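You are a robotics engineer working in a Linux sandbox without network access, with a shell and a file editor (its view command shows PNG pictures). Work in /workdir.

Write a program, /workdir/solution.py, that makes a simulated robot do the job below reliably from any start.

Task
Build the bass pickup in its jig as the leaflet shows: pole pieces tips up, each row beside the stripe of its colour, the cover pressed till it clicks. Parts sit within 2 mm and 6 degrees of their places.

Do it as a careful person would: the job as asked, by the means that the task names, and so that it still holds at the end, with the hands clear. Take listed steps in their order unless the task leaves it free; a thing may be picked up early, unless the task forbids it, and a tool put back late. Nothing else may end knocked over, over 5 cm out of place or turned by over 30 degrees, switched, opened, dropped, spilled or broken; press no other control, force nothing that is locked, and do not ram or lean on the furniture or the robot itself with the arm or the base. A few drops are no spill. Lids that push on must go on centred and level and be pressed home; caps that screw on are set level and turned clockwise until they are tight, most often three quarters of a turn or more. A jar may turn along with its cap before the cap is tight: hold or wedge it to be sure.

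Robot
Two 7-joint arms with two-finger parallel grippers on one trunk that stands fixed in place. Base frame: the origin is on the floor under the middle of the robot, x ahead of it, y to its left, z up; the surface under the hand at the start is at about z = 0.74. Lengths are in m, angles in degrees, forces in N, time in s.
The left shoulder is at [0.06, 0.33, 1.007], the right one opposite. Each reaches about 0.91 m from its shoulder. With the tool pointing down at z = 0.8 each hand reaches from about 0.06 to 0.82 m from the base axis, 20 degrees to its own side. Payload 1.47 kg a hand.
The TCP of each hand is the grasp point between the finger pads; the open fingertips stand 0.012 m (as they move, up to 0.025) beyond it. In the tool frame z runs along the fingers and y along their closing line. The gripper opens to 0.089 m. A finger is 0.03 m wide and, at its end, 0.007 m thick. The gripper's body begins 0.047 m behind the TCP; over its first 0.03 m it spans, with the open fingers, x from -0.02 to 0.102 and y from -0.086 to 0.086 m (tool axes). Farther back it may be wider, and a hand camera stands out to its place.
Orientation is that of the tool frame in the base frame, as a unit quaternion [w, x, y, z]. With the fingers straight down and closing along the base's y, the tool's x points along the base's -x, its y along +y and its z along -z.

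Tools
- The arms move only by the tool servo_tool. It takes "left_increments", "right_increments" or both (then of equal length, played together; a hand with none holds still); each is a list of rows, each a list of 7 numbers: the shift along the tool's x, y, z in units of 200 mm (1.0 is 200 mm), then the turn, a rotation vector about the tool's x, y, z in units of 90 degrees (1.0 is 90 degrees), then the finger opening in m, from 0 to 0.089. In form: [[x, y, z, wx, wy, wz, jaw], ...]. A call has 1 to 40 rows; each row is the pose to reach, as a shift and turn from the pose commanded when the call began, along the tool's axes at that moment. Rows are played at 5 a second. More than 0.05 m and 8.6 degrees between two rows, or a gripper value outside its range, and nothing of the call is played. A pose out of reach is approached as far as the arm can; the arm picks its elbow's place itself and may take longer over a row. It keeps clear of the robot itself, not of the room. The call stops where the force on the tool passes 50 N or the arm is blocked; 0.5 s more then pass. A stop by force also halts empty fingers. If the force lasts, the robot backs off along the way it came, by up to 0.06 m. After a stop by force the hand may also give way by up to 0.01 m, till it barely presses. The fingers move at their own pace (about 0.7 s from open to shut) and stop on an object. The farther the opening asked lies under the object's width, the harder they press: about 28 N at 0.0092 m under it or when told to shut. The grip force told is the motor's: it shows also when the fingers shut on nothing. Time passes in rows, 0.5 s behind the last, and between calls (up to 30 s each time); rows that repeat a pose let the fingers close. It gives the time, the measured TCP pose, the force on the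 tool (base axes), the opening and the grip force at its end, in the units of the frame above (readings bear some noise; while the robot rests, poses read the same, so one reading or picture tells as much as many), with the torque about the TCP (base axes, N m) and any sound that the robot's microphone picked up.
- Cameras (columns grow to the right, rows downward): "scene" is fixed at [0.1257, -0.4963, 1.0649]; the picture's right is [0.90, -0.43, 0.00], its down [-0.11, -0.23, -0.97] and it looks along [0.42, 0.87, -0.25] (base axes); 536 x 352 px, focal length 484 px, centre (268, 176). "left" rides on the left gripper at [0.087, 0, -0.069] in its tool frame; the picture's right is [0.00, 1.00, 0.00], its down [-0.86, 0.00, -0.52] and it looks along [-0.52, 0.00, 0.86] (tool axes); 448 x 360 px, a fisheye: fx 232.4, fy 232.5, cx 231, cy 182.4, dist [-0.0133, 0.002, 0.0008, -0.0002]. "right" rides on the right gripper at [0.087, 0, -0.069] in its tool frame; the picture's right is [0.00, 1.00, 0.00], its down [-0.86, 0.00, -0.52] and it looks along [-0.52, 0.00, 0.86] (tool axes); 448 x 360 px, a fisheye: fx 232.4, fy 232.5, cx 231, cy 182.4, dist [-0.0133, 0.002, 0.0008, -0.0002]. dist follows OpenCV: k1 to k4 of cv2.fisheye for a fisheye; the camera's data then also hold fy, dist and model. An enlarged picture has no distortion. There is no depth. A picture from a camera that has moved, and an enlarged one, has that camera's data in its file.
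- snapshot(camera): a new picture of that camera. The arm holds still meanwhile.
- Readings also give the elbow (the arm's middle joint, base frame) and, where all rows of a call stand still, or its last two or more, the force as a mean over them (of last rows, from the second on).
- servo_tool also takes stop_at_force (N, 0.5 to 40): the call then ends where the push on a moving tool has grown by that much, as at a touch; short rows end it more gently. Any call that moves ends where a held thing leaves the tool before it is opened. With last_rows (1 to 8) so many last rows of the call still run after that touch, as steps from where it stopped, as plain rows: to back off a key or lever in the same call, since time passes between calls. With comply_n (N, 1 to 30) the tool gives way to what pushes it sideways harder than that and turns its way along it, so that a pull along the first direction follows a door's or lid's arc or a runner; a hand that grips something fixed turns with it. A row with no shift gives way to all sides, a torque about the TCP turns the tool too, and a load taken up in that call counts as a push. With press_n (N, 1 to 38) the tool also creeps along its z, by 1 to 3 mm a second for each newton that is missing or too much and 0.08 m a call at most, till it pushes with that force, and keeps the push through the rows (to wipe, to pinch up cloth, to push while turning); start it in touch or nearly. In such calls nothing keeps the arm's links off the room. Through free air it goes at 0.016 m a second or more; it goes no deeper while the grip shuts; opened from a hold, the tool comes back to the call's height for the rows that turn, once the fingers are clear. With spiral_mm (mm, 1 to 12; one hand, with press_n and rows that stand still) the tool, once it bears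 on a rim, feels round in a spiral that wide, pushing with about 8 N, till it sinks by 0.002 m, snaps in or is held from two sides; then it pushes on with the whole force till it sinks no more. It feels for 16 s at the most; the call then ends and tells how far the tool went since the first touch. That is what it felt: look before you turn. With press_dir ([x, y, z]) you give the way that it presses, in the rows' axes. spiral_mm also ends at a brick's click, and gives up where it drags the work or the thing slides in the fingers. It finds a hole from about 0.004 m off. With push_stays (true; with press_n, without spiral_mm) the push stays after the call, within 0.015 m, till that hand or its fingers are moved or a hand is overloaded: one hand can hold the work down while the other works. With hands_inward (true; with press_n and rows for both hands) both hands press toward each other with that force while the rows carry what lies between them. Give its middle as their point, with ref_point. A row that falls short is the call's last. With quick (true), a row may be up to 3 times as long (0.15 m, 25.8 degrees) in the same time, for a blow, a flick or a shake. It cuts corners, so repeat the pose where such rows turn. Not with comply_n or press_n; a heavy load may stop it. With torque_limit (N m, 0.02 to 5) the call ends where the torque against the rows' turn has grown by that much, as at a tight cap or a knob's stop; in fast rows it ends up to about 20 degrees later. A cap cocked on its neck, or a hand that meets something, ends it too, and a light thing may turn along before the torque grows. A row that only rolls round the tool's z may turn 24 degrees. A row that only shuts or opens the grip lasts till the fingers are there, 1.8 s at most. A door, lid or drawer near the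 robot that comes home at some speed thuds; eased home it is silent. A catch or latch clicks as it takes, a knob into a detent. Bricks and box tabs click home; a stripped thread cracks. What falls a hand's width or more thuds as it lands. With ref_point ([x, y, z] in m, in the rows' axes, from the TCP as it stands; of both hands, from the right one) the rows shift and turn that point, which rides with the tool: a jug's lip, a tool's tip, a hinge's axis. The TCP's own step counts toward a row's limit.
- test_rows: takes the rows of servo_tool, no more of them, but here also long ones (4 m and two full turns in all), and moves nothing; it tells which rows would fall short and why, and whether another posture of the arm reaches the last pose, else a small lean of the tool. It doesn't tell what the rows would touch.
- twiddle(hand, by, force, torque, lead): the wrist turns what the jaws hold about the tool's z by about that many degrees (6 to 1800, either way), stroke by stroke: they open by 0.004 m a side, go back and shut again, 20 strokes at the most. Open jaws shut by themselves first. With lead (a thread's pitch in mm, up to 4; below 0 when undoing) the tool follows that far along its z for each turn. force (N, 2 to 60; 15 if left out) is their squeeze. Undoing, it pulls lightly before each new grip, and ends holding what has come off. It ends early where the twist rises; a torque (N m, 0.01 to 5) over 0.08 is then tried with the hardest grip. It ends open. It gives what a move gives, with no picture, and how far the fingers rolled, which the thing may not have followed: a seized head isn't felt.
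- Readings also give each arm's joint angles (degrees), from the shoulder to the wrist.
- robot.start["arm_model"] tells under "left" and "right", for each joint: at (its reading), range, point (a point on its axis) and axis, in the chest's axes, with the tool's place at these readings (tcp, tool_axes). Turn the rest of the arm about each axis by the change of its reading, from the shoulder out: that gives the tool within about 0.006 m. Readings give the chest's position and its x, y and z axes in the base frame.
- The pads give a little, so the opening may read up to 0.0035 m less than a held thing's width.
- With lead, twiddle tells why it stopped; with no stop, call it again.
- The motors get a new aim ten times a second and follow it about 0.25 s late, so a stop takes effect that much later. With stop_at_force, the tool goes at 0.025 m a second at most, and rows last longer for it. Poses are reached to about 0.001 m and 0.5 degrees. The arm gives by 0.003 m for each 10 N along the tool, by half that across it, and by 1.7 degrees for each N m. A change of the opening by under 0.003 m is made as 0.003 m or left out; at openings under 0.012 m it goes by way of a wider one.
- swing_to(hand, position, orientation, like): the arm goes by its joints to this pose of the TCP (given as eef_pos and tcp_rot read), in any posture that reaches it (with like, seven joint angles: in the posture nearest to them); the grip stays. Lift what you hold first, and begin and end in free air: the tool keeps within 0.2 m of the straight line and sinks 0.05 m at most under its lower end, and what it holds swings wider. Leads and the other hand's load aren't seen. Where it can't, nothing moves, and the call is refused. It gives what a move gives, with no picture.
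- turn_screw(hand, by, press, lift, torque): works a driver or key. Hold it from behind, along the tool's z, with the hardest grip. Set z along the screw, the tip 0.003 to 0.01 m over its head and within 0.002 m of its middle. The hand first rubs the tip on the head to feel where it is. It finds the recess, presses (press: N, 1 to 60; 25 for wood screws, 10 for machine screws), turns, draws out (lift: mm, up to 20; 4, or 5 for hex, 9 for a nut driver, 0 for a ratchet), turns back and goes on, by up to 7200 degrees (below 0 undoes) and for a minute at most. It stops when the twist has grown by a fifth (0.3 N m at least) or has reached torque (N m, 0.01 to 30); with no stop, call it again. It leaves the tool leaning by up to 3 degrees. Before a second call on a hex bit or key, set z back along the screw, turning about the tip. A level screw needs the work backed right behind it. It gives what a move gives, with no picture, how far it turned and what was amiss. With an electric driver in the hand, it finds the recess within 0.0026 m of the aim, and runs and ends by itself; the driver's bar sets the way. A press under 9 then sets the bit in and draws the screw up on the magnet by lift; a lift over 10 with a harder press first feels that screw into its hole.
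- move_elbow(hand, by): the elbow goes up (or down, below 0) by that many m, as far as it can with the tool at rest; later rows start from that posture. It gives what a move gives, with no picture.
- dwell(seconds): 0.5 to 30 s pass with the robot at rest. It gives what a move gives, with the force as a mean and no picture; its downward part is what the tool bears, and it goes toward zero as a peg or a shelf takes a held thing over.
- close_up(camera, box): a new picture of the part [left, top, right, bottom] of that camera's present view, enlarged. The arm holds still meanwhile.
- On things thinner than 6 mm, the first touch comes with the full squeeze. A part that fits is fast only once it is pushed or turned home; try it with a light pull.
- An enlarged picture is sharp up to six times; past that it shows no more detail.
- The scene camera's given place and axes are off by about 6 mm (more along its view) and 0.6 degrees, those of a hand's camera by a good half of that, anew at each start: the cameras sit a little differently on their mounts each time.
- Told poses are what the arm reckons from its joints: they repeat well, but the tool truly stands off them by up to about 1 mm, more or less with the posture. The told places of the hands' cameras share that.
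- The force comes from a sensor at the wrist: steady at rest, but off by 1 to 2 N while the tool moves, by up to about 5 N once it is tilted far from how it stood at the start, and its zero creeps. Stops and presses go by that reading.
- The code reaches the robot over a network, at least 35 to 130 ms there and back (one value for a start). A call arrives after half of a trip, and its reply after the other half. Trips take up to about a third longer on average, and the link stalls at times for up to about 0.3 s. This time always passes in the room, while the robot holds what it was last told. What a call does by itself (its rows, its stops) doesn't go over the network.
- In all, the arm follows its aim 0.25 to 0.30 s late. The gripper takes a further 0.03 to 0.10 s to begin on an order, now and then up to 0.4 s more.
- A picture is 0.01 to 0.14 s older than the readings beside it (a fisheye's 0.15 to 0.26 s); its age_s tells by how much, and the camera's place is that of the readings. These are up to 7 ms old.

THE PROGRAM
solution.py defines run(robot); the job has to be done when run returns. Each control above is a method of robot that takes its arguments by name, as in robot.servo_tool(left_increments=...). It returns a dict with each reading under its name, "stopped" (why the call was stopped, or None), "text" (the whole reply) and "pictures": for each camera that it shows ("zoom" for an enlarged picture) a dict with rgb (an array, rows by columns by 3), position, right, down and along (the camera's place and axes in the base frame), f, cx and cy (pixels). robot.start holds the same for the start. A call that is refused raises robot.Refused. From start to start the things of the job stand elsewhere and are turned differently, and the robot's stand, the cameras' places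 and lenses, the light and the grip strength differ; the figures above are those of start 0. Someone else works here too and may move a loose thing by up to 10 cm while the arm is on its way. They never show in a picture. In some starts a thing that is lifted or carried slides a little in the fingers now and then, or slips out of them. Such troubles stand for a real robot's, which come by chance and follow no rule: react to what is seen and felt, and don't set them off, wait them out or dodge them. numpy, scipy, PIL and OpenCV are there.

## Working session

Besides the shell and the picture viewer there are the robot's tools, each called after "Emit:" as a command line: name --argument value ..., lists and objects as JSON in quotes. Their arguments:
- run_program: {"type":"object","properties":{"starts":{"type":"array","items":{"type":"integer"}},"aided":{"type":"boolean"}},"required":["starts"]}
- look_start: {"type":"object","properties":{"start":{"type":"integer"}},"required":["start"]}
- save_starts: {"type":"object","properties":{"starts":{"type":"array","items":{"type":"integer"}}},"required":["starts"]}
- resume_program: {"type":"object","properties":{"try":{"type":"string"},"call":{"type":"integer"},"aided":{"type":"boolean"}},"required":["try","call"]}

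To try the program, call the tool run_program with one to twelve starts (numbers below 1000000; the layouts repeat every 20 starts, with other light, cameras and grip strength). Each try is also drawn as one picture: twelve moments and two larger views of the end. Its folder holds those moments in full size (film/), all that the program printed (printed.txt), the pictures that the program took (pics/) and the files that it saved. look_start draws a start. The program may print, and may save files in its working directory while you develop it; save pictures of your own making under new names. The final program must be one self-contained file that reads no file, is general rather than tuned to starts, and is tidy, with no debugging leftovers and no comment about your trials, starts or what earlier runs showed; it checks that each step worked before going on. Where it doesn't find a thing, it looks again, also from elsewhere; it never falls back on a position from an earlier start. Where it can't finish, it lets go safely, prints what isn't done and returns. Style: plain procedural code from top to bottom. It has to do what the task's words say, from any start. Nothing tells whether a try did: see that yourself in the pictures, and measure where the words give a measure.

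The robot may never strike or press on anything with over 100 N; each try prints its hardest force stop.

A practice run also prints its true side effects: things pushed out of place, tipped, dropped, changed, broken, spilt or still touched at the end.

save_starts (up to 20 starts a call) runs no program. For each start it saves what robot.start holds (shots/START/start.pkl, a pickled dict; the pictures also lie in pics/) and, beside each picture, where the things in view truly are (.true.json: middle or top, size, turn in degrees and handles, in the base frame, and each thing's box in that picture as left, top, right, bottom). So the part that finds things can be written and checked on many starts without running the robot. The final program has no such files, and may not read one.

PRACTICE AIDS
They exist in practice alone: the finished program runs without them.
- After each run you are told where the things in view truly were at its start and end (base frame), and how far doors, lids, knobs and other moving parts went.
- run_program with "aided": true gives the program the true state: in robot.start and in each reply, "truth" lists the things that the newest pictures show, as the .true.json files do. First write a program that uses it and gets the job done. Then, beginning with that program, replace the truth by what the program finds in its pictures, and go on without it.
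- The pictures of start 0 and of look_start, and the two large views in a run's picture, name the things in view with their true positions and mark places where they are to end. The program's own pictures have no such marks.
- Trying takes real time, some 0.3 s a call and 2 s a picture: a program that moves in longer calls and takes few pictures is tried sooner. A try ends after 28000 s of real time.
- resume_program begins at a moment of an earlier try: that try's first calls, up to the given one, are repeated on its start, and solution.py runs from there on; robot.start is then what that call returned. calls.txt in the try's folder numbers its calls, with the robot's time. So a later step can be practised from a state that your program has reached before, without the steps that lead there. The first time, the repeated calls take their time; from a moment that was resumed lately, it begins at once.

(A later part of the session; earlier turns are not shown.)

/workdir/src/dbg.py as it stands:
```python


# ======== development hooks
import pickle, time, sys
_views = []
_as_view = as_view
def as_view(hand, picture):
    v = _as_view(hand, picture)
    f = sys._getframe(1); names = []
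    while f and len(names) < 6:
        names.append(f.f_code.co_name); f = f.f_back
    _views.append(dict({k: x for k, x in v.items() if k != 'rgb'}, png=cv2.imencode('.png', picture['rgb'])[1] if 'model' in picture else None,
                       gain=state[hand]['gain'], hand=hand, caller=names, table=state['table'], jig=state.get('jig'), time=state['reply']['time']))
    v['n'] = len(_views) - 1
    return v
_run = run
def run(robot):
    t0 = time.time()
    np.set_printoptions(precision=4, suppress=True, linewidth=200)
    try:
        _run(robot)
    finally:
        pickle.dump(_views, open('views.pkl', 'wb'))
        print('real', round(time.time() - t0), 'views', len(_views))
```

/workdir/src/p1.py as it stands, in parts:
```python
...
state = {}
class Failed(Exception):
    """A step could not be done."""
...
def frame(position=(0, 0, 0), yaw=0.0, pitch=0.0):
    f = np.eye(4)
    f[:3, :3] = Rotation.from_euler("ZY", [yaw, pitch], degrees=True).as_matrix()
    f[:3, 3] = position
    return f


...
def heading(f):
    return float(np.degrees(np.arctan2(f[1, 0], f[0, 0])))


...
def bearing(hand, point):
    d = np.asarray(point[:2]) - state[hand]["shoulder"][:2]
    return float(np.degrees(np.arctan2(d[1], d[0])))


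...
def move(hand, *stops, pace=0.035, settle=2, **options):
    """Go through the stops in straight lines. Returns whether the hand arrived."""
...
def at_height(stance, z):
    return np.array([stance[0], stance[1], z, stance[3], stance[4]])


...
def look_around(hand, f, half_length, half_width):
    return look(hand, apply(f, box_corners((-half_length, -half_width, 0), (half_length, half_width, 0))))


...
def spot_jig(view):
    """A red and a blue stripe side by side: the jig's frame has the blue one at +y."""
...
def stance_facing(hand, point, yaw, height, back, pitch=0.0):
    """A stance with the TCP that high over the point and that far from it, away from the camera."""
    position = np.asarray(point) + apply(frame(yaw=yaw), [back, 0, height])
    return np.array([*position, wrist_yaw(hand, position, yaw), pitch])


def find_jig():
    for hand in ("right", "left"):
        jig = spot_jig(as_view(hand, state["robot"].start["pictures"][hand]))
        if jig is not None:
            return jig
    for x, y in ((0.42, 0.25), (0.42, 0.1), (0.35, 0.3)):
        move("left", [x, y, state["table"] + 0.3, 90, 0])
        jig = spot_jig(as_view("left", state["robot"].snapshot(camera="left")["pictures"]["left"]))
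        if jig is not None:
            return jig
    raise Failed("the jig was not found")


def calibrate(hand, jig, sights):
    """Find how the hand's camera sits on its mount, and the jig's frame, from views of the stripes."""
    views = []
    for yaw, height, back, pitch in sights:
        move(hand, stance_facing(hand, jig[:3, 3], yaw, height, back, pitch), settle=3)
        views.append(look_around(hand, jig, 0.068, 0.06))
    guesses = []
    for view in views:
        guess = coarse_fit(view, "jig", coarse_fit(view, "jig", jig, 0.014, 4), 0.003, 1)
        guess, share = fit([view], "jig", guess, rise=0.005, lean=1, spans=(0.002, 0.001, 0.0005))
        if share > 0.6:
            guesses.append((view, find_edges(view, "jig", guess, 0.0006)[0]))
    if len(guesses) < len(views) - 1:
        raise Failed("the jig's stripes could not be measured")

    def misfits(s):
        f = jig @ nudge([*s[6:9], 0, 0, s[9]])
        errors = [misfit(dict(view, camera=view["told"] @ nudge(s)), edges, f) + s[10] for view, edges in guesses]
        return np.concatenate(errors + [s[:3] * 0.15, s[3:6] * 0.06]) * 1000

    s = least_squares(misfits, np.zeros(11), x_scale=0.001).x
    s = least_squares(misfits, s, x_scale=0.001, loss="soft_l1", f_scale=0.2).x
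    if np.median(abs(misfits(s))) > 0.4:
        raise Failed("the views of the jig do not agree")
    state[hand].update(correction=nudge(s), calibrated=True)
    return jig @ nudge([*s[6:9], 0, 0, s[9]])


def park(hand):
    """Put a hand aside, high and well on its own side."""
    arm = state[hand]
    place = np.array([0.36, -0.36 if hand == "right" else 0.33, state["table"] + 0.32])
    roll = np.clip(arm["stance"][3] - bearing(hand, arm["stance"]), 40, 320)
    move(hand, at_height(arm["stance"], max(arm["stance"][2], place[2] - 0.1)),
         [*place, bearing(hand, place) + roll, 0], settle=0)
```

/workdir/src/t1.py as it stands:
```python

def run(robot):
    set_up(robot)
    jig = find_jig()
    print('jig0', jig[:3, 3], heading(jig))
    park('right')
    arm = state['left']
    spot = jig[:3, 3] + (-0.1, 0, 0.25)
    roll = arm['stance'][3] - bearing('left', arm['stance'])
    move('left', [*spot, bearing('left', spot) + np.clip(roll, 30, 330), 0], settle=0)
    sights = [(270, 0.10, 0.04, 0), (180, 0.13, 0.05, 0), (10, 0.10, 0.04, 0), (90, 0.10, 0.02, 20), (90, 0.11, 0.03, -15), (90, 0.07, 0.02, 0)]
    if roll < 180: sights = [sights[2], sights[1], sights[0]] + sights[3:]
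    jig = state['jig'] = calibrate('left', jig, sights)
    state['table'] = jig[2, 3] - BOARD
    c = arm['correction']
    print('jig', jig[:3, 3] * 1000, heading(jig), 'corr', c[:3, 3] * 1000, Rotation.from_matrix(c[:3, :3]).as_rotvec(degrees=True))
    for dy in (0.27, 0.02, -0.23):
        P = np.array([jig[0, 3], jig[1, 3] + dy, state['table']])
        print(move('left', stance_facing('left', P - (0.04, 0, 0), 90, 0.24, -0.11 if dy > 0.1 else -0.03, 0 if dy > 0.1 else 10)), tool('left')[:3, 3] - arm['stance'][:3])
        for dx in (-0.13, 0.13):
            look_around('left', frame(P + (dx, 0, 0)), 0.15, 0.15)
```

```bash
cd /workdir; python3 - <<'E'
s=open('src/p1.py').read()
a=s.index('def find_jig():'); b=s.index('def calibrate(')
s=s[:a]+'''def swing_over(hand, place):
    """Take a hand to a place high over the table, turning it as little as the wrist allows."""
    stance = state[hand]["stance"]
    roll = np.clip(stance[3] - bearing(hand, stance), 25, 335)
    move(hand, at_height(stance, max(stance[2], place[2] - 0.1)), [*place, bearing(hand, place) + roll, 0])


def park(hand):
    swing_over(hand, (0.36, -0.36 if hand == "right" else 0.3, state["table"] + 0.32))


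def find_jig():
    for x, y in ((0.52, 0.22), (0.62, 0.12), (0.42, 0.12), (0.62, 0.34), (0.42, 0.34), (0.52, -0.05)):
        swing_over("left", (x - 0.07, min(y, 0.3), state["table"] + 0.3))
        jig = spot_jig(look_around("left", frame([x, y, state["table"]]), 0.19, 0.17))
        if jig is not None:
            return jig
    raise Failed("the jig was not found")


'''+s[b:]
s=s[:s.index('def park(hand):\n    """Put a hand')].rstrip()+'\n'
s=s.replace('''    for yaw, height, back, pitch in sights:
        move(hand, stance_facing(hand, jig[:3, 3], yaw, height, back, pitch), settle=3)
        views.append(look_around(hand, jig, 0.068, 0.06))
''','''    for yaw, height, back, pitch in sights:
        move(hand, stance_facing(hand, jig[:3, 3], yaw, height, back, pitch), settle=3)
        views.append(look_around(hand, jig, 0.068, 0.06))
''')
open('src/p1.py','w').write(s)
s=open('src/t1.py').read()
s=s.replace('''    jig = find_jig()
    print('jig0', jig[:3, 3], heading(jig))
    park('right')
''','''    park('right')
    jig = find_jig()
''').replace('''    spot = jig[:3, 3] + (-0.1, 0, 0.25)
''','').replace('''    move('left', [*spot, bearing('left', spot) + np.clip(roll, 30, 330), 0], settle=0)
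''','')
open('src/t1.py','w').write(s)
s=open('src/dbg.py').read()
s=s.replace("_views = []\n","_views = []\n_log = []\ndef print(*a):\n    _log.append(f\"[{state['reply']['time']:.0f}s v{len(_views)}] \" + ' '.join(str(x) for x in a))\n")
s=s.replace("        print('real', round(time.time() - t0), 'views', len(_views))","        print('real', round(time.time() - t0), 'views', len(_views))\n        open('log.txt', 'w').write('\\n'.join(_log) + '\\n')")
open('src/dbg.py','w').write(s)
E
cat src/p1.py src/t1.py src/dbg.py > solution.py
```

```text
(no output)
```

Emit:
run_program --starts '[0,1,4,5,7,9,13,14,16,17]'

```text
start 0: the program ran to its end; ended at 27 s after 26 calls; force stops 0; side effects: none; picture: runs/008_start0/film.png
truly, at the start (base frame, m): brass base plate middle [0.514, 0.484, 0.757], turned -110.0 degrees; pickup coil middle [0.689, 0.319, 0.747], turned -158.0 degrees; pickup coil middle [0.441, 0.296, 0.747], turned 8.0 degrees; red-tipped pole piece middle [0.436, 0.248, 0.749], turned -13.0 degrees; blue-tipped pole piece middle [0.419, 0.119, 0.749], turned 104.0 degrees; blue-tipped pole piece middle [0.556, 0.087, 0.749], turned 44.0 degrees; red-tipped pole piece middle [0.608, -0.04, 0.749], turned 18.0 degrees; blue-tipped pole piece middle [0.491, 0.195, 0.749], turned 21.0 degrees; red-tipped pole piece middle [0.655, 0.172, 0.749], turned 6.0 degrees; red-tipped pole piece middle [0.431, 0.084, 0.749], turned -140.0 degrees; blue-tipped pole piece middle [0.469, 0.004, 0.749], turned -143.0 degrees; eight-hole pickup cover middle [0.667, 0.084, 0.748], turned 157.0 degrees; magnet block middle [0.498, 0.1, 0.745], turned -90.0 degrees; white power plug middle [0.577, -0.086, 0.745], turned 90.0 degrees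; white power lead middle [0.466, -0.11, 0.742]; white power plug middle [0.577, -0.134, 0.745], turned 90.0 degrees
truly, at the end (base frame, m): brass base plate middle [0.514, 0.484, 0.757], turned -110.0 degrees; pickup coil middle [0.689, 0.319, 0.747], turned -158.0 degrees; pickup coil middle [0.441, 0.296, 0.747], turned 8.0 degrees; red-tipped pole piece middle [0.436, 0.248, 0.749], turned -13.0 degrees; blue-tipped pole piece middle [0.419, 0.119, 0.749], turned 104.0 degrees; blue-tipped pole piece middle [0.556, 0.087, 0.749], turned 44.0 degrees; red-tipped pole piece middle [0.608, -0.04, 0.749], turned 18.0 degrees; blue-tipped pole piece middle [0.491, 0.195, 0.749], turned 21.0 degrees; red-tipped pole piece middle [0.655, 0.172, 0.749], turned 6.0 degrees; red-tipped pole piece middle [0.431, 0.084, 0.749], turned -140.0 degrees; blue-tipped pole piece middle [0.469, 0.004, 0.749], turned -143.0 degrees; eight-hole pickup cover middle [0.667, 0.084, 0.748], turned 157.0 degrees; magnet block middle [0.498, 0.1, 0.745], turned -90.0 degrees; small cork block middle [0.514, 0.484, 0.746], turned -110.0 degrees; pickup leaflet middle [0.88, 0.302, 0.873], turned -91.0 degrees; yellow patch lead middle [0.456, -0.22, 0.743]

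start 1: the program crashed; ended at 15 s after 15 calls; force stops 0; side effects: none; picture: runs/008_start1/film.png
truly, at the start (base frame, m): brass base plate middle [0.538, 0.349, 0.757], turned -117.0 degrees; pickup coil middle [0.682, 0.183, 0.747], turned -57.0 degrees; pickup coil middle [0.423, 0.189, 0.747], turned -155.0 degrees; red-tipped pole piece middle [0.446, 0.121, 0.749], turned 42.0 degrees; blue-tipped pole piece middle [0.59, 0.024, 0.749], turned 47.0 degrees; blue-tipped pole piece middle [0.452, -0.036, 0.745], turned -92.0 degrees; red-tipped pole piece middle [0.567, -0.016, 0.749], turned 21.0 degrees; blue-tipped pole piece middle [0.603, 0.084, 0.749], turned -84.0 degrees; red-tipped pole piece middle [0.525, 0.028, 0.754], turned -90.0 degrees; red-tipped pole piece middle [0.63, 0.044, 0.749], turned 103.0 degrees; blue-tipped pole piece middle [0.529, -0.099, 0.749], turned 168.0 degrees; eight-hole pickup cover middle [0.656, -0.041, 0.748], turned -72.0 degrees; magnet block middle [0.507, 0.012, 0.745], turned -90.0 degrees; white power lead middle [0.466, -0.21, 0.742]; white power plug middle [0.577, -0.186, 0.745], turned 90.0 degrees; white power plug middle [0.577, -0.234, 0.745], turned 90.0 degrees
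truly, at the end (base frame, m): brass base plate middle [0.538, 0.349, 0.757], turned -117.0 degrees; pickup coil middle [0.682, 0.183, 0.747], turned -57.0 degrees; pickup coil middle [0.423, 0.189, 0.747], turned -155.0 degrees; red-tipped pole piece middle [0.446, 0.121, 0.749], turned 42.0 degrees; blue-tipped pole piece middle [0.59, 0.024, 0.749], turned 47.0 degrees; blue-tipped pole piece middle [0.452, -0.036, 0.745], turned -92.0 degrees; red-tipped pole piece middle [0.567, -0.016, 0.749], turned 21.0 degrees; blue-tipped pole piece middle [0.603, 0.084, 0.749], turned -84.0 degrees; red-tipped pole piece middle [0.525, 0.028, 0.754], turned -90.0 degrees; red-tipped pole piece middle [0.63, 0.044, 0.749], turned 103.0 degrees; blue-tipped pole piece middle [0.529, -0.099, 0.749], turned 168.0 degrees; eight-hole pickup cover middle [0.656, -0.041, 0.748], turned -72.0 degrees; magnet block middle [0.507, 0.012, 0.745], turned -90.0 degrees; pickup leaflet middle [0.84, 0.164, 0.873], turned -93.0 degrees; yellow patch lead middle [0.457, -0.32, 0.743]; white power lead middle [0.466, -0.21, 0.742]
Traceback (most recent call last):
  File "solution.py", line 569, in run
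    _run(robot)
    ~~~~^^^^^^^
  File "solution.py", line 537, in run
    jig = state['jig'] = calibrate('left', jig, sights)
                         ~~~~~~~~~^^^^^^^^^^^^^^^^^^^^^
  File "solution.py", line 515, in calibrate
    raise Failed("the jig's stripes could not be measured")
<run_path>.Failed: the jig's stripes could not be measured

start 4: the program crashed; ended at 26 s after 16 calls; force stops 0; side effects: none; picture: runs/008_start4/film.png
truly, at the start (base frame, m): brass base plate middle [0.553, 0.215, 0.757], turned -117.0 degrees; pickup coil middle [0.265, 0.293, 0.747], turned -145.0 degrees; pickup coil middle [0.349, 0.411, 0.747], turned 6.0 degrees; red-tipped pole piece middle [0.487, 0.079, 0.749], turned -119.0 degrees; blue-tipped pole piece middle [0.334, 0.187, 0.749], turned 135.0 degrees; blue-tipped pole piece middle [0.475, -0.044, 0.749], turned 62.0 degrees; red-tipped pole piece middle [0.429, -0.071, 0.749], turned 69.0 degrees; blue-tipped pole piece middle [0.327, 0.221, 0.749], turned 152.0 degrees; red-tipped pole piece middle [0.448, 0.045, 0.749], turned -94.0 degrees; red-tipped pole piece middle [0.258, 0.057, 0.749], turned 42.0 degrees; blue-tipped pole piece middle [0.415, -0.014, 0.749], turned 67.0 degrees; eight-hole pickup cover middle [0.553, 0.076, 0.748], turned -118.0 degrees; magnet block middle [0.348, 0.0, 0.745], turned -90.0 degrees; white power plug middle [0.427, -0.186, 0.745], turned 90.0 degrees; white power lead middle [0.316, -0.21, 0.742]; white power plug middle [0.427, -0.234, 0.745], turned 90.0 degrees
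truly, at the end (base frame, m): brass base plate middle [0.553, 0.215, 0.757], turned -117.0 degrees; pickup coil middle [0.265, 0.293, 0.747], turned -145.0 degrees; pickup coil middle [0.349, 0.411, 0.747], turned 6.0 degrees; red-tipped pole piece middle [0.487, 0.079, 0.749], turned -119.0 degrees; blue-tipped pole piece middle [0.334, 0.187, 0.749], turned 135.0 degrees; blue-tipped pole piece middle [0.475, -0.044, 0.749], turned 62.0 degrees; red-tipped pole piece middle [0.429, -0.071, 0.749], turned 69.0 degrees; blue-tipped pole piece middle [0.327, 0.221, 0.749], turned 152.0 degrees; red-tipped pole piece middle [0.448, 0.045, 0.749], turned -94.0 degrees; red-tipped pole piece middle [0.258, 0.057, 0.749], turned 42.0 degrees; blue-tipped pole piece middle [0.415, -0.014, 0.749], turned 67.0 degrees; eight-hole pickup cover middle [0.553, 0.076, 0.748], turned -118.0 degrees; small cork block middle [0.553, 0.215, 0.746], turned -117.0 degrees; magnet block middle [0.348, 0.0, 0.745], turned -90.0 degrees; pickup leaflet middle [0.72, 0.153, 0.873], turned -89.0 degrees; yellow patch plug middle [0.417, -0.344, 0.747], turned 90.0 degrees
Traceback (most recent call last):
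  File "solution.py", line 569, in run
    _run(robot)
    ~~~~^^^^^^^
  File "solution.py", line 537, in run
    jig = state['jig'] = calibrate('left', jig, sights)
                         ~~~~~~~~~^^^^^^^^^^^^^^^^^^^^^
  File "solution.py", line 515, in calibrate
    raise Failed("the jig's stripes could not be measured")
<run_path>.Failed: the jig's stripes could not be measured

start 5: the program ran to its end; ended at 40 s after 28 calls; force stops 0; side effects: none; picture: runs/008_start5/film.png
truly, at the start (base frame, m): brass base plate middle [0.664, 0.368, 0.757], turned -86.0 degrees; pickup coil middle [0.486, 0.42, 0.747], turned 136.0 degrees; pickup coil middle [0.478, 0.217, 0.747], turned -8.0 degrees; blue-tipped pole piece middle [0.437, 0.141, 0.749], turned 31.0 degrees; blue-tipped pole piece middle [0.45, -0.027, 0.749], turned -161.0 degrees; red-tipped pole piece middle [0.604, -0.121, 0.749], turned 18.0 degrees; red-tipped pole piece middle [0.632, -0.035, 0.749], turned 166.0 degrees; blue-tipped pole piece middle [0.589, -0.156, 0.749], turned -161.0 degrees; eight-hole pickup cover middle [0.698, -0.036, 0.748], turned 80.0 degrees; magnet block middle [0.548, 0.0, 0.745], turned -90.0 degrees; white power lead middle [0.516, -0.21, 0.742]; yellow patch lead middle [0.506, -0.32, 0.743]; white power plug middle [0.627, -0.186, 0.745], turned 90.0 degrees; white power plug middle [0.627, -0.234, 0.745], turned 90.0 degrees
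truly, at the end (base frame, m): brass base plate middle [0.664, 0.368, 0.757], turned -86.0 degrees; pickup coil middle [0.486, 0.42, 0.747], turned 136.0 degrees; pickup coil middle [0.478, 0.217, 0.747], turned -8.0 degrees; red-tipped pole piece middle [0.634, -0.007, 0.749], turned 81.0 degrees; blue-tipped pole piece middle [0.437, 0.141, 0.749], turned 31.0 degrees; blue-tipped pole piece middle [0.45, -0.027, 0.749], turned -161.0 degrees; red-tipped pole piece middle [0.604, -0.121, 0.749], turned 18.0 degrees; blue-tipped pole piece middle [0.681, 0.067, 0.749], turned -112.0 degrees; red-tipped pole piece middle [0.54, 0.109, 0.749], turned 85.0 degrees; red-tipped pole piece middle [0.632, -0.035, 0.749], turned 166.0 degrees; blue-tipped pole piece middle [0.589, -0.156, 0.749], turned -161.0 degrees; eight-hole pickup cover middle [0.698, -0.036, 0.748], turned 80.0 degrees; magnet block middle [0.548, 0.0, 0.745], turned -90.0 degrees; white power plug middle [0.627, -0.186, 0.745], turned 90.0 degrees; white power lead middle [0.516, -0.21, 0.742]; white power plug middle [0.627, -0.234, 0.745], turned 90.0 degrees

start 7: the program ran to its end; ended at 36 s after 26 calls; force stops 0; side effects: none; picture: runs/008_start7/film.png
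truly, at the start (base frame, m): brass base plate middle [0.504, 0.373, 0.757], turned -69.0 degrees; pickup coil middle [0.385, 0.179, 0.747], turned -39.0 degrees; pickup coil middle [0.641, 0.067, 0.747], turned -98.0 degrees; red-tipped pole piece middle [0.408, 0.088, 0.749], turned -54.0 degrees; blue-tipped pole piece middle [0.363, 0.009, 0.749], turned -133.0 degrees; blue-tipped pole piece middle [0.383, -0.036, 0.749], turned 37.0 degrees; red-tipped pole piece middle [0.435, -0.125, 0.749], turned 110.0 degrees; blue-tipped pole piece middle [0.613, 0.176, 0.749], turned -101.0 degrees; red-tipped pole piece middle [0.517, 0.015, 0.749], turned -130.0 degrees; red-tipped pole piece middle [0.599, -0.098, 0.749], turned -138.0 degrees; blue-tipped pole piece middle [0.634, -0.111, 0.749], turned -132.0 degrees; eight-hole pickup cover middle [0.569, 0.012, 0.748], turned -86.0 degrees; white power lead middle [0.416, -0.21, 0.742]; white power plug middle [0.527, -0.186, 0.745], turned 90.0 degrees; white power plug middle [0.527, -0.234, 0.745], turned 90.0 degrees; magnet block middle [0.448, 0.0, 0.745], turned -90.0 degrees
truly, at the end (base frame, m): brass base plate middle [0.504, 0.373, 0.757], turned -69.0 degrees; pickup coil middle [0.385, 0.179, 0.747], turned -39.0 degrees; pickup coil middle [0.641, 0.067, 0.747], turned -98.0 degrees; red-tipped pole piece middle [0.408, 0.088, 0.749], turned -54.0 degrees; blue-tipped pole piece middle [0.363, 0.009, 0.749], turned -133.0 degrees; blue-tipped pole piece middle [0.383, -0.036, 0.749], turned 37.0 degrees; red-tipped pole piece middle [0.435, -0.125, 0.749], turned 110.0 degrees; blue-tipped pole piece middle [0.613, 0.176, 0.749], turned -101.0 degrees; red-tipped pole piece middle [0.517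, 0.015, 0.749], turned -130.0 degrees; red-tipped pole piece middle [0.599, -0.098, 0.749], turned -138.0 degrees; blue-tipped pole piece middle [0.634, -0.111, 0.749], turned -132.0 degrees; eight-hole pickup cover middle [0.569, 0.012, 0.748], turned -86.0 degrees; magnet block middle [0.448, 0.0, 0.745], turned -90.0 degrees; white power plug middle [0.527, -0.186, 0.745], turned 90.0 degrees; white power lead middle [0.416, -0.21, 0.742]; white power plug middle [0.527, -0.234, 0.745], turned 90.0 degrees

start 9: the program ran to its end; ended at 36 s after 25 calls; force stops 0; side effects: none; picture: runs/008_start9/film.png
truly, at the start (base frame, m): brass base plate middle [0.59, 0.365, 0.757], turned -72.0 degrees; pickup coil middle [0.446, 0.436, 0.747], turned 132.0 degrees; pickup coil middle [0.347, 0.211, 0.747], turned -81.0 degrees; red-tipped pole piece middle [0.401, 0.281, 0.749], turned -21.0 degrees; blue-tipped pole piece middle [0.561, 0.06, 0.749], turned 122.0 degrees; red-tipped pole piece middle [0.43, -0.045, 0.754], turned -90.0 degrees; blue-tipped pole piece middle [0.348, 0.105, 0.749], turned 7.0 degrees; red-tipped pole piece middle [0.398, 0.16, 0.749], turned 23.0 degrees; red-tipped pole piece middle [0.37, 0.133, 0.749], turned -122.0 degrees; blue-tipped pole piece middle [0.467, -0.115, 0.749], turned -77.0 degrees; eight-hole pickup cover middle [0.588, -0.019, 0.748], turned -121.0 degrees; magnet block middle [0.448, 0.0, 0.745], turned -90.0 degrees; white power plug middle [0.527, -0.186, 0.745], turned 90.0 degrees; pickup leaflet middle [0.768, 0.069, 0.873], turned -89.0 degrees; white power lead middle [0.416, -0.21, 0.742]; white power plug middle [0.527, -0.234, 0.745], turned 90.0 degrees
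truly, at the end (base frame, m): brass base plate middle [0.59, 0.365, 0.757], turned -72.0 degrees; pickup coil middle [0.446, 0.436, 0.747], turned 132.0 degrees; pickup coil middle [0.347, 0.211, 0.747], turned -81.0 degrees; red-tipped pole piece middle [0.401, 0.281, 0.749], turned -21.0 degrees; blue-tipped pole piece middle [0.561, 0.06, 0.749], turned 122.0 degrees; blue-tipped pole piece middle [0.597, 0.114, 0.749], turned -95.0 degrees; red-tipped pole piece middle [0.43, -0.045, 0.754], turned -90.0 degrees; blue-tipped pole piece middle [0.348, 0.105, 0.749], turned 7.0 degrees; red-tipped pole piece middle [0.398, 0.16, 0.749], turned 23.0 degrees; red-tipped pole piece middle [0.37, 0.133, 0.749], turned -122.0 degrees; blue-tipped pole piece middle [0.467, -0.115, 0.749], turned -77.0 degrees; eight-hole pickup cover middle [0.588, -0.019, 0.748], turned -121.0 degrees; magnet block middle [0.448, 0.0, 0.745], turned -90.0 degrees; white power plug middle [0.527, -0.186, 0.745], turned 90.0 degrees; white power lead middle [0.416, -0.21, 0.742]; white power plug middle [0.527, -0.234, 0.745], turned 90.0 degrees

start 13: the program ran to its end; ended at 25 s after 26 calls; force stops 0; side effects: none; picture: runs/008_start13/film.png
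truly, at the start (base frame, m): brass base plate middle [0.606, 0.335, 0.757], turned -116.0 degrees; pickup coil middle [0.417, 0.395, 0.747], turned 84.0 degrees; pickup coil middle [0.511, 0.332, 0.747], turned -91.0 degrees; red-tipped pole piece middle [0.345, 0.098, 0.749], turned -102.0 degrees; blue-tipped pole piece middle [0.384, 0.029, 0.749], turned 100.0 degrees; blue-tipped pole piece middle [0.43, -0.015, 0.754], turned -90.0 degrees; red-tipped pole piece middle [0.52, -0.022, 0.749], turned -173.0 degrees; blue-tipped pole piece middle [0.344, 0.13, 0.749], turned -4.0 degrees; red-tipped pole piece middle [0.377, 0.097, 0.749], turned 37.0 degrees; red-tipped pole piece middle [0.382, -0.032, 0.749], turned 69.0 degrees; blue-tipped pole piece middle [0.517, -0.065, 0.749], turned 25.0 degrees; eight-hole pickup cover middle [0.608, 0.007, 0.748], turned -66.0 degrees; magnet block middle [0.448, 0.0, 0.745], turned -90.0 degrees; white power lead middle [0.416, -0.21, 0.742]; white power plug middle [0.527, -0.186, 0.745], turned 90.0 degrees; white power plug middle [0.527, -0.234, 0.745], turned 90.0 degrees
truly, at the end (base frame, m): brass base plate middle [0.606, 0.335, 0.757], turned -116.0 degrees; pickup coil middle [0.417, 0.395, 0.747], turned 84.0 degrees; pickup coil middle [0.511, 0.332, 0.747], turned -91.0 degrees; red-tipped pole piece middle [0.345, 0.098, 0.749], turned -102.0 degrees; blue-tipped pole piece middle [0.384, 0.029, 0.749], turned 100.0 degrees; blue-tipped pole piece middle [0.43, -0.015, 0.754], turned -90.0 degrees; red-tipped pole piece middle [0.52, -0.022, 0.749], turned -173.0 degrees; blue-tipped pole piece middle [0.344, 0.13, 0.749], turned -4.0 degrees; red-tipped pole piece middle [0.377, 0.097,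 0.749], turned 37.0 degrees; red-tipped pole piece middle [0.382, -0.032, 0.749], turned 69.0 degrees; blue-tipped pole piece middle [0.517, -0.065, 0.749], turned 25.0 degrees; eight-hole pickup cover middle [0.608, 0.007, 0.748], turned -66.0 degrees; magnet block middle [0.448, 0.0, 0.745], turned -90.0 degrees; yellow patch lead middle [0.406, -0.32, 0.743]; white power plug middle [0.527, -0.186, 0.745], turned 90.0 degrees; pickup leaflet middle [0.815, 0.149, 0.873], turned -77.0 degrees

start 14: the program ran to its end; ended at 36 s after 27 calls; force stops 0; side effects: none; picture: runs/008_start14/film.png
truly, at the start (base frame, m): brass base plate middle [0.636, 0.434, 0.757], turned -90.0 degrees; pickup coil middle [0.639, 0.535, 0.747], turned 144.0 degrees; pickup coil middle [0.481, 0.356, 0.747], turned 79.0 degrees; red-tipped pole piece middle [0.508, 0.235, 0.749], turned 155.0 degrees; blue-tipped pole piece middle [0.407, 0.107, 0.749], turned -91.0 degrees; blue-tipped pole piece middle [0.56, 0.005, 0.749], turned 44.0 degrees; red-tipped pole piece middle [0.394, 0.158, 0.749], turned -32.0 degrees; blue-tipped pole piece middle [0.385, 0.275, 0.749], turned 174.0 degrees; red-tipped pole piece middle [0.599, 0.13, 0.749], turned -24.0 degrees; red-tipped pole piece middle [0.48, 0.086, 0.754], turned -170.0 degrees; blue-tipped pole piece middle [0.492, -0.042, 0.749], turned -50.0 degrees; eight-hole pickup cover middle [0.621, 0.052, 0.748], turned -84.0 degrees; white power lead middle [0.466, -0.11, 0.742]; magnet block middle [0.498, 0.1, 0.745], turned -90.0 degrees; white power plug middle [0.577, -0.086, 0.745], turned 90.0 degrees; yellow patch lead middle [0.456, -0.22, 0.743]
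truly, at the end (base frame, m): brass base plate middle [0.636, 0.434, 0.757], turned -90.0 degrees; pickup coil middle [0.639, 0.535, 0.747], turned 144.0 degrees; pickup coil middle [0.481, 0.356, 0.747], turned 79.0 degrees; red-tipped pole piece middle [0.508, 0.235, 0.749], turned 155.0 degrees; blue-tipped pole piece middle [0.407, 0.107, 0.749], turned -91.0 degrees; blue-tipped pole piece middle [0.56, 0.005, 0.749], turned 44.0 degrees; red-tipped pole piece middle [0.394, 0.158, 0.749], turned -32.0 degrees; blue-tipped pole piece middle [0.385, 0.275, 0.749], turned 174.0 degrees; red-tipped pole piece middle [0.599, 0.13, 0.749], turned -24.0 degrees; red-tipped pole piece middle [0.48, 0.086, 0.754], turned -170.0 degrees; blue-tipped pole piece middle [0.492, -0.042, 0.749], turned -50.0 degrees; eight-hole pickup cover middle [0.621, 0.052, 0.748], turned -84.0 degrees; magnet block middle [0.498, 0.1, 0.745], turned -90.0 degrees; white power plug middle [0.577, -0.086, 0.745], turned 90.0 degrees; white power lead middle [0.466, -0.11, 0.742]; white power plug middle [0.577, -0.134, 0.745], turned 90.0 degrees

start 16: the program ran to its end; ended at 35 s after 25 calls; force stops 0; side effects: none; picture: runs/008_start16/film.png
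truly, at the start (base frame, m): brass base plate middle [0.462, 0.388, 0.757], turned -107.0 degrees; pickup coil middle [0.25, 0.209, 0.747], turned -91.0 degrees; pickup coil middle [0.276, 0.338, 0.747], turned -3.0 degrees; red-tipped pole piece middle [0.338, 0.128, 0.749], turned 135.0 degrees; blue-tipped pole piece middle [0.526, 0.098, 0.749], turned 42.0 degrees; blue-tipped pole piece middle [0.303, -0.048, 0.749], turned -171.0 degrees; red-tipped pole piece middle [0.412, -0.089, 0.749], turned 163.0 degrees; blue-tipped pole piece middle [0.276, 0.135, 0.749], turned 70.0 degrees; red-tipped pole piece middle [0.366, 0.015, 0.754], turned -90.0 degrees; red-tipped pole piece middle [0.512, 0.129, 0.749], turned -57.0 degrees; blue-tipped pole piece middle [0.442, -0.124, 0.749], turned 13.0 degrees; eight-hole pickup cover middle [0.53, -0.053, 0.748], turned 170.0 degrees; magnet block middle [0.348, 0.0, 0.745], turned -90.0 degrees; white power plug middle [0.427, -0.186, 0.745], turned 90.0 degrees; white power plug middle [0.427, -0.234, 0.745], turned 90.0 degrees; white power lead middle [0.316, -0.21, 0.742]
truly, at the end (base frame, m): brass base plate middle [0.462, 0.388, 0.757], turned -107.0 degrees; pickup coil middle [0.25, 0.209, 0.747], turned -91.0 degrees; pickup coil middle [0.276, 0.338, 0.747], turned -3.0 degrees; red-tipped pole piece middle [0.338, 0.128, 0.749], turned 135.0 degrees; blue-tipped pole piece middle [0.526, 0.098, 0.749], turned 42.0 degrees; blue-tipped pole piece middle [0.303, -0.048, 0.749], turned -171.0 degrees; red-tipped pole piece middle [0.412, -0.089, 0.749], turned 163.0 degrees; blue-tipped pole piece middle [0.276, 0.135, 0.749], turned 70.0 degrees; red-tipped pole piece middle [0.366, 0.015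, 0.754], turned -90.0 degrees; red-tipped pole piece middle [0.512, 0.129, 0.749], turned -57.0 degrees; blue-tipped pole piece middle [0.442, -0.124, 0.749], turned 13.0 degrees; eight-hole pickup cover middle [0.53, -0.053, 0.748], turned 170.0 degrees; magnet block middle [0.348, 0.0, 0.745], turned -90.0 degrees; white power plug middle [0.427, -0.186, 0.745], turned 90.0 degrees; white power lead middle [0.316, -0.21, 0.742]; white power plug middle [0.427, -0.234, 0.745], turned 90.0 degrees

start 17: the program ran to its end; ended at 34 s after 25 calls; force stops 0; side effects: none; picture: runs/008_start17/film.png
truly, at the start (base frame, m): brass base plate middle [0.504, 0.459, 0.757], turned -110.0 degrees; pickup coil middle [0.38, 0.353, 0.747], turned -48.0 degrees; pickup coil middle [0.373, 0.517, 0.747], turned -51.0 degrees; red-tipped pole piece middle [0.36, 0.261, 0.749], turned -109.0 degrees; blue-tipped pole piece middle [0.324, 0.218, 0.749], turned -62.0 degrees; blue-tipped pole piece middle [0.281, 0.121, 0.749], turned 31.0 degrees; red-tipped pole piece middle [0.308, 0.051, 0.749], turned 62.0 degrees; blue-tipped pole piece middle [0.374, 0.188, 0.749], turned -60.0 degrees; red-tipped pole piece middle [0.608, 0.131, 0.749], turned 156.0 degrees; red-tipped pole piece middle [0.373, 0.032, 0.749], turned 145.0 degrees; blue-tipped pole piece middle [0.422, -0.031, 0.749], turned -101.0 degrees; eight-hole pickup cover middle [0.525, 0.096, 0.748], turned -88.0 degrees; white power plug middle [0.477, -0.086, 0.745], turned 90.0 degrees; magnet block middle [0.398, 0.1, 0.745], turned -90.0 degrees; white power plug middle [0.477, -0.134, 0.745], turned 90.0 degrees; white power lead middle [0.366, -0.11, 0.742]
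truly, at the end (base frame, m): brass base plate middle [0.504, 0.459, 0.757], turned -110.0 degrees; pickup coil middle [0.38, 0.353, 0.747], turned -48.0 degrees; pickup coil middle [0.373, 0.517, 0.747], turned -51.0 degrees; red-tipped pole piece middle [0.36, 0.261, 0.749], turned -109.0 degrees; blue-tipped pole piece middle [0.324, 0.218, 0.749], turned -62.0 degrees; blue-tipped pole piece middle [0.281, 0.121, 0.749], turned 31.0 degrees; red-tipped pole piece middle [0.308, 0.051, 0.749], turned 62.0 degrees; blue-tipped pole piece middle [0.374, 0.188, 0.749], turned -60.0 degrees; red-tipped pole piece middle [0.608, 0.131, 0.749], turned 156.0 degrees; red-tipped pole piece middle [0.373, 0.032, 0.749], turned 145.0 degrees; blue-tipped pole piece middle [0.422, -0.031, 0.749], turned -101.0 degrees; eight-hole pickup cover middle [0.525, 0.096, 0.748], turned -88.0 degrees; magnet block middle [0.398, 0.1, 0.745], turned -90.0 degrees; white power plug middle [0.477, -0.086, 0.745], turned 90.0 degrees; white power lead middle [0.366, -0.11, 0.742]; white power plug middle [0.477, -0.134, 0.745], turned 90.0 degrees
```

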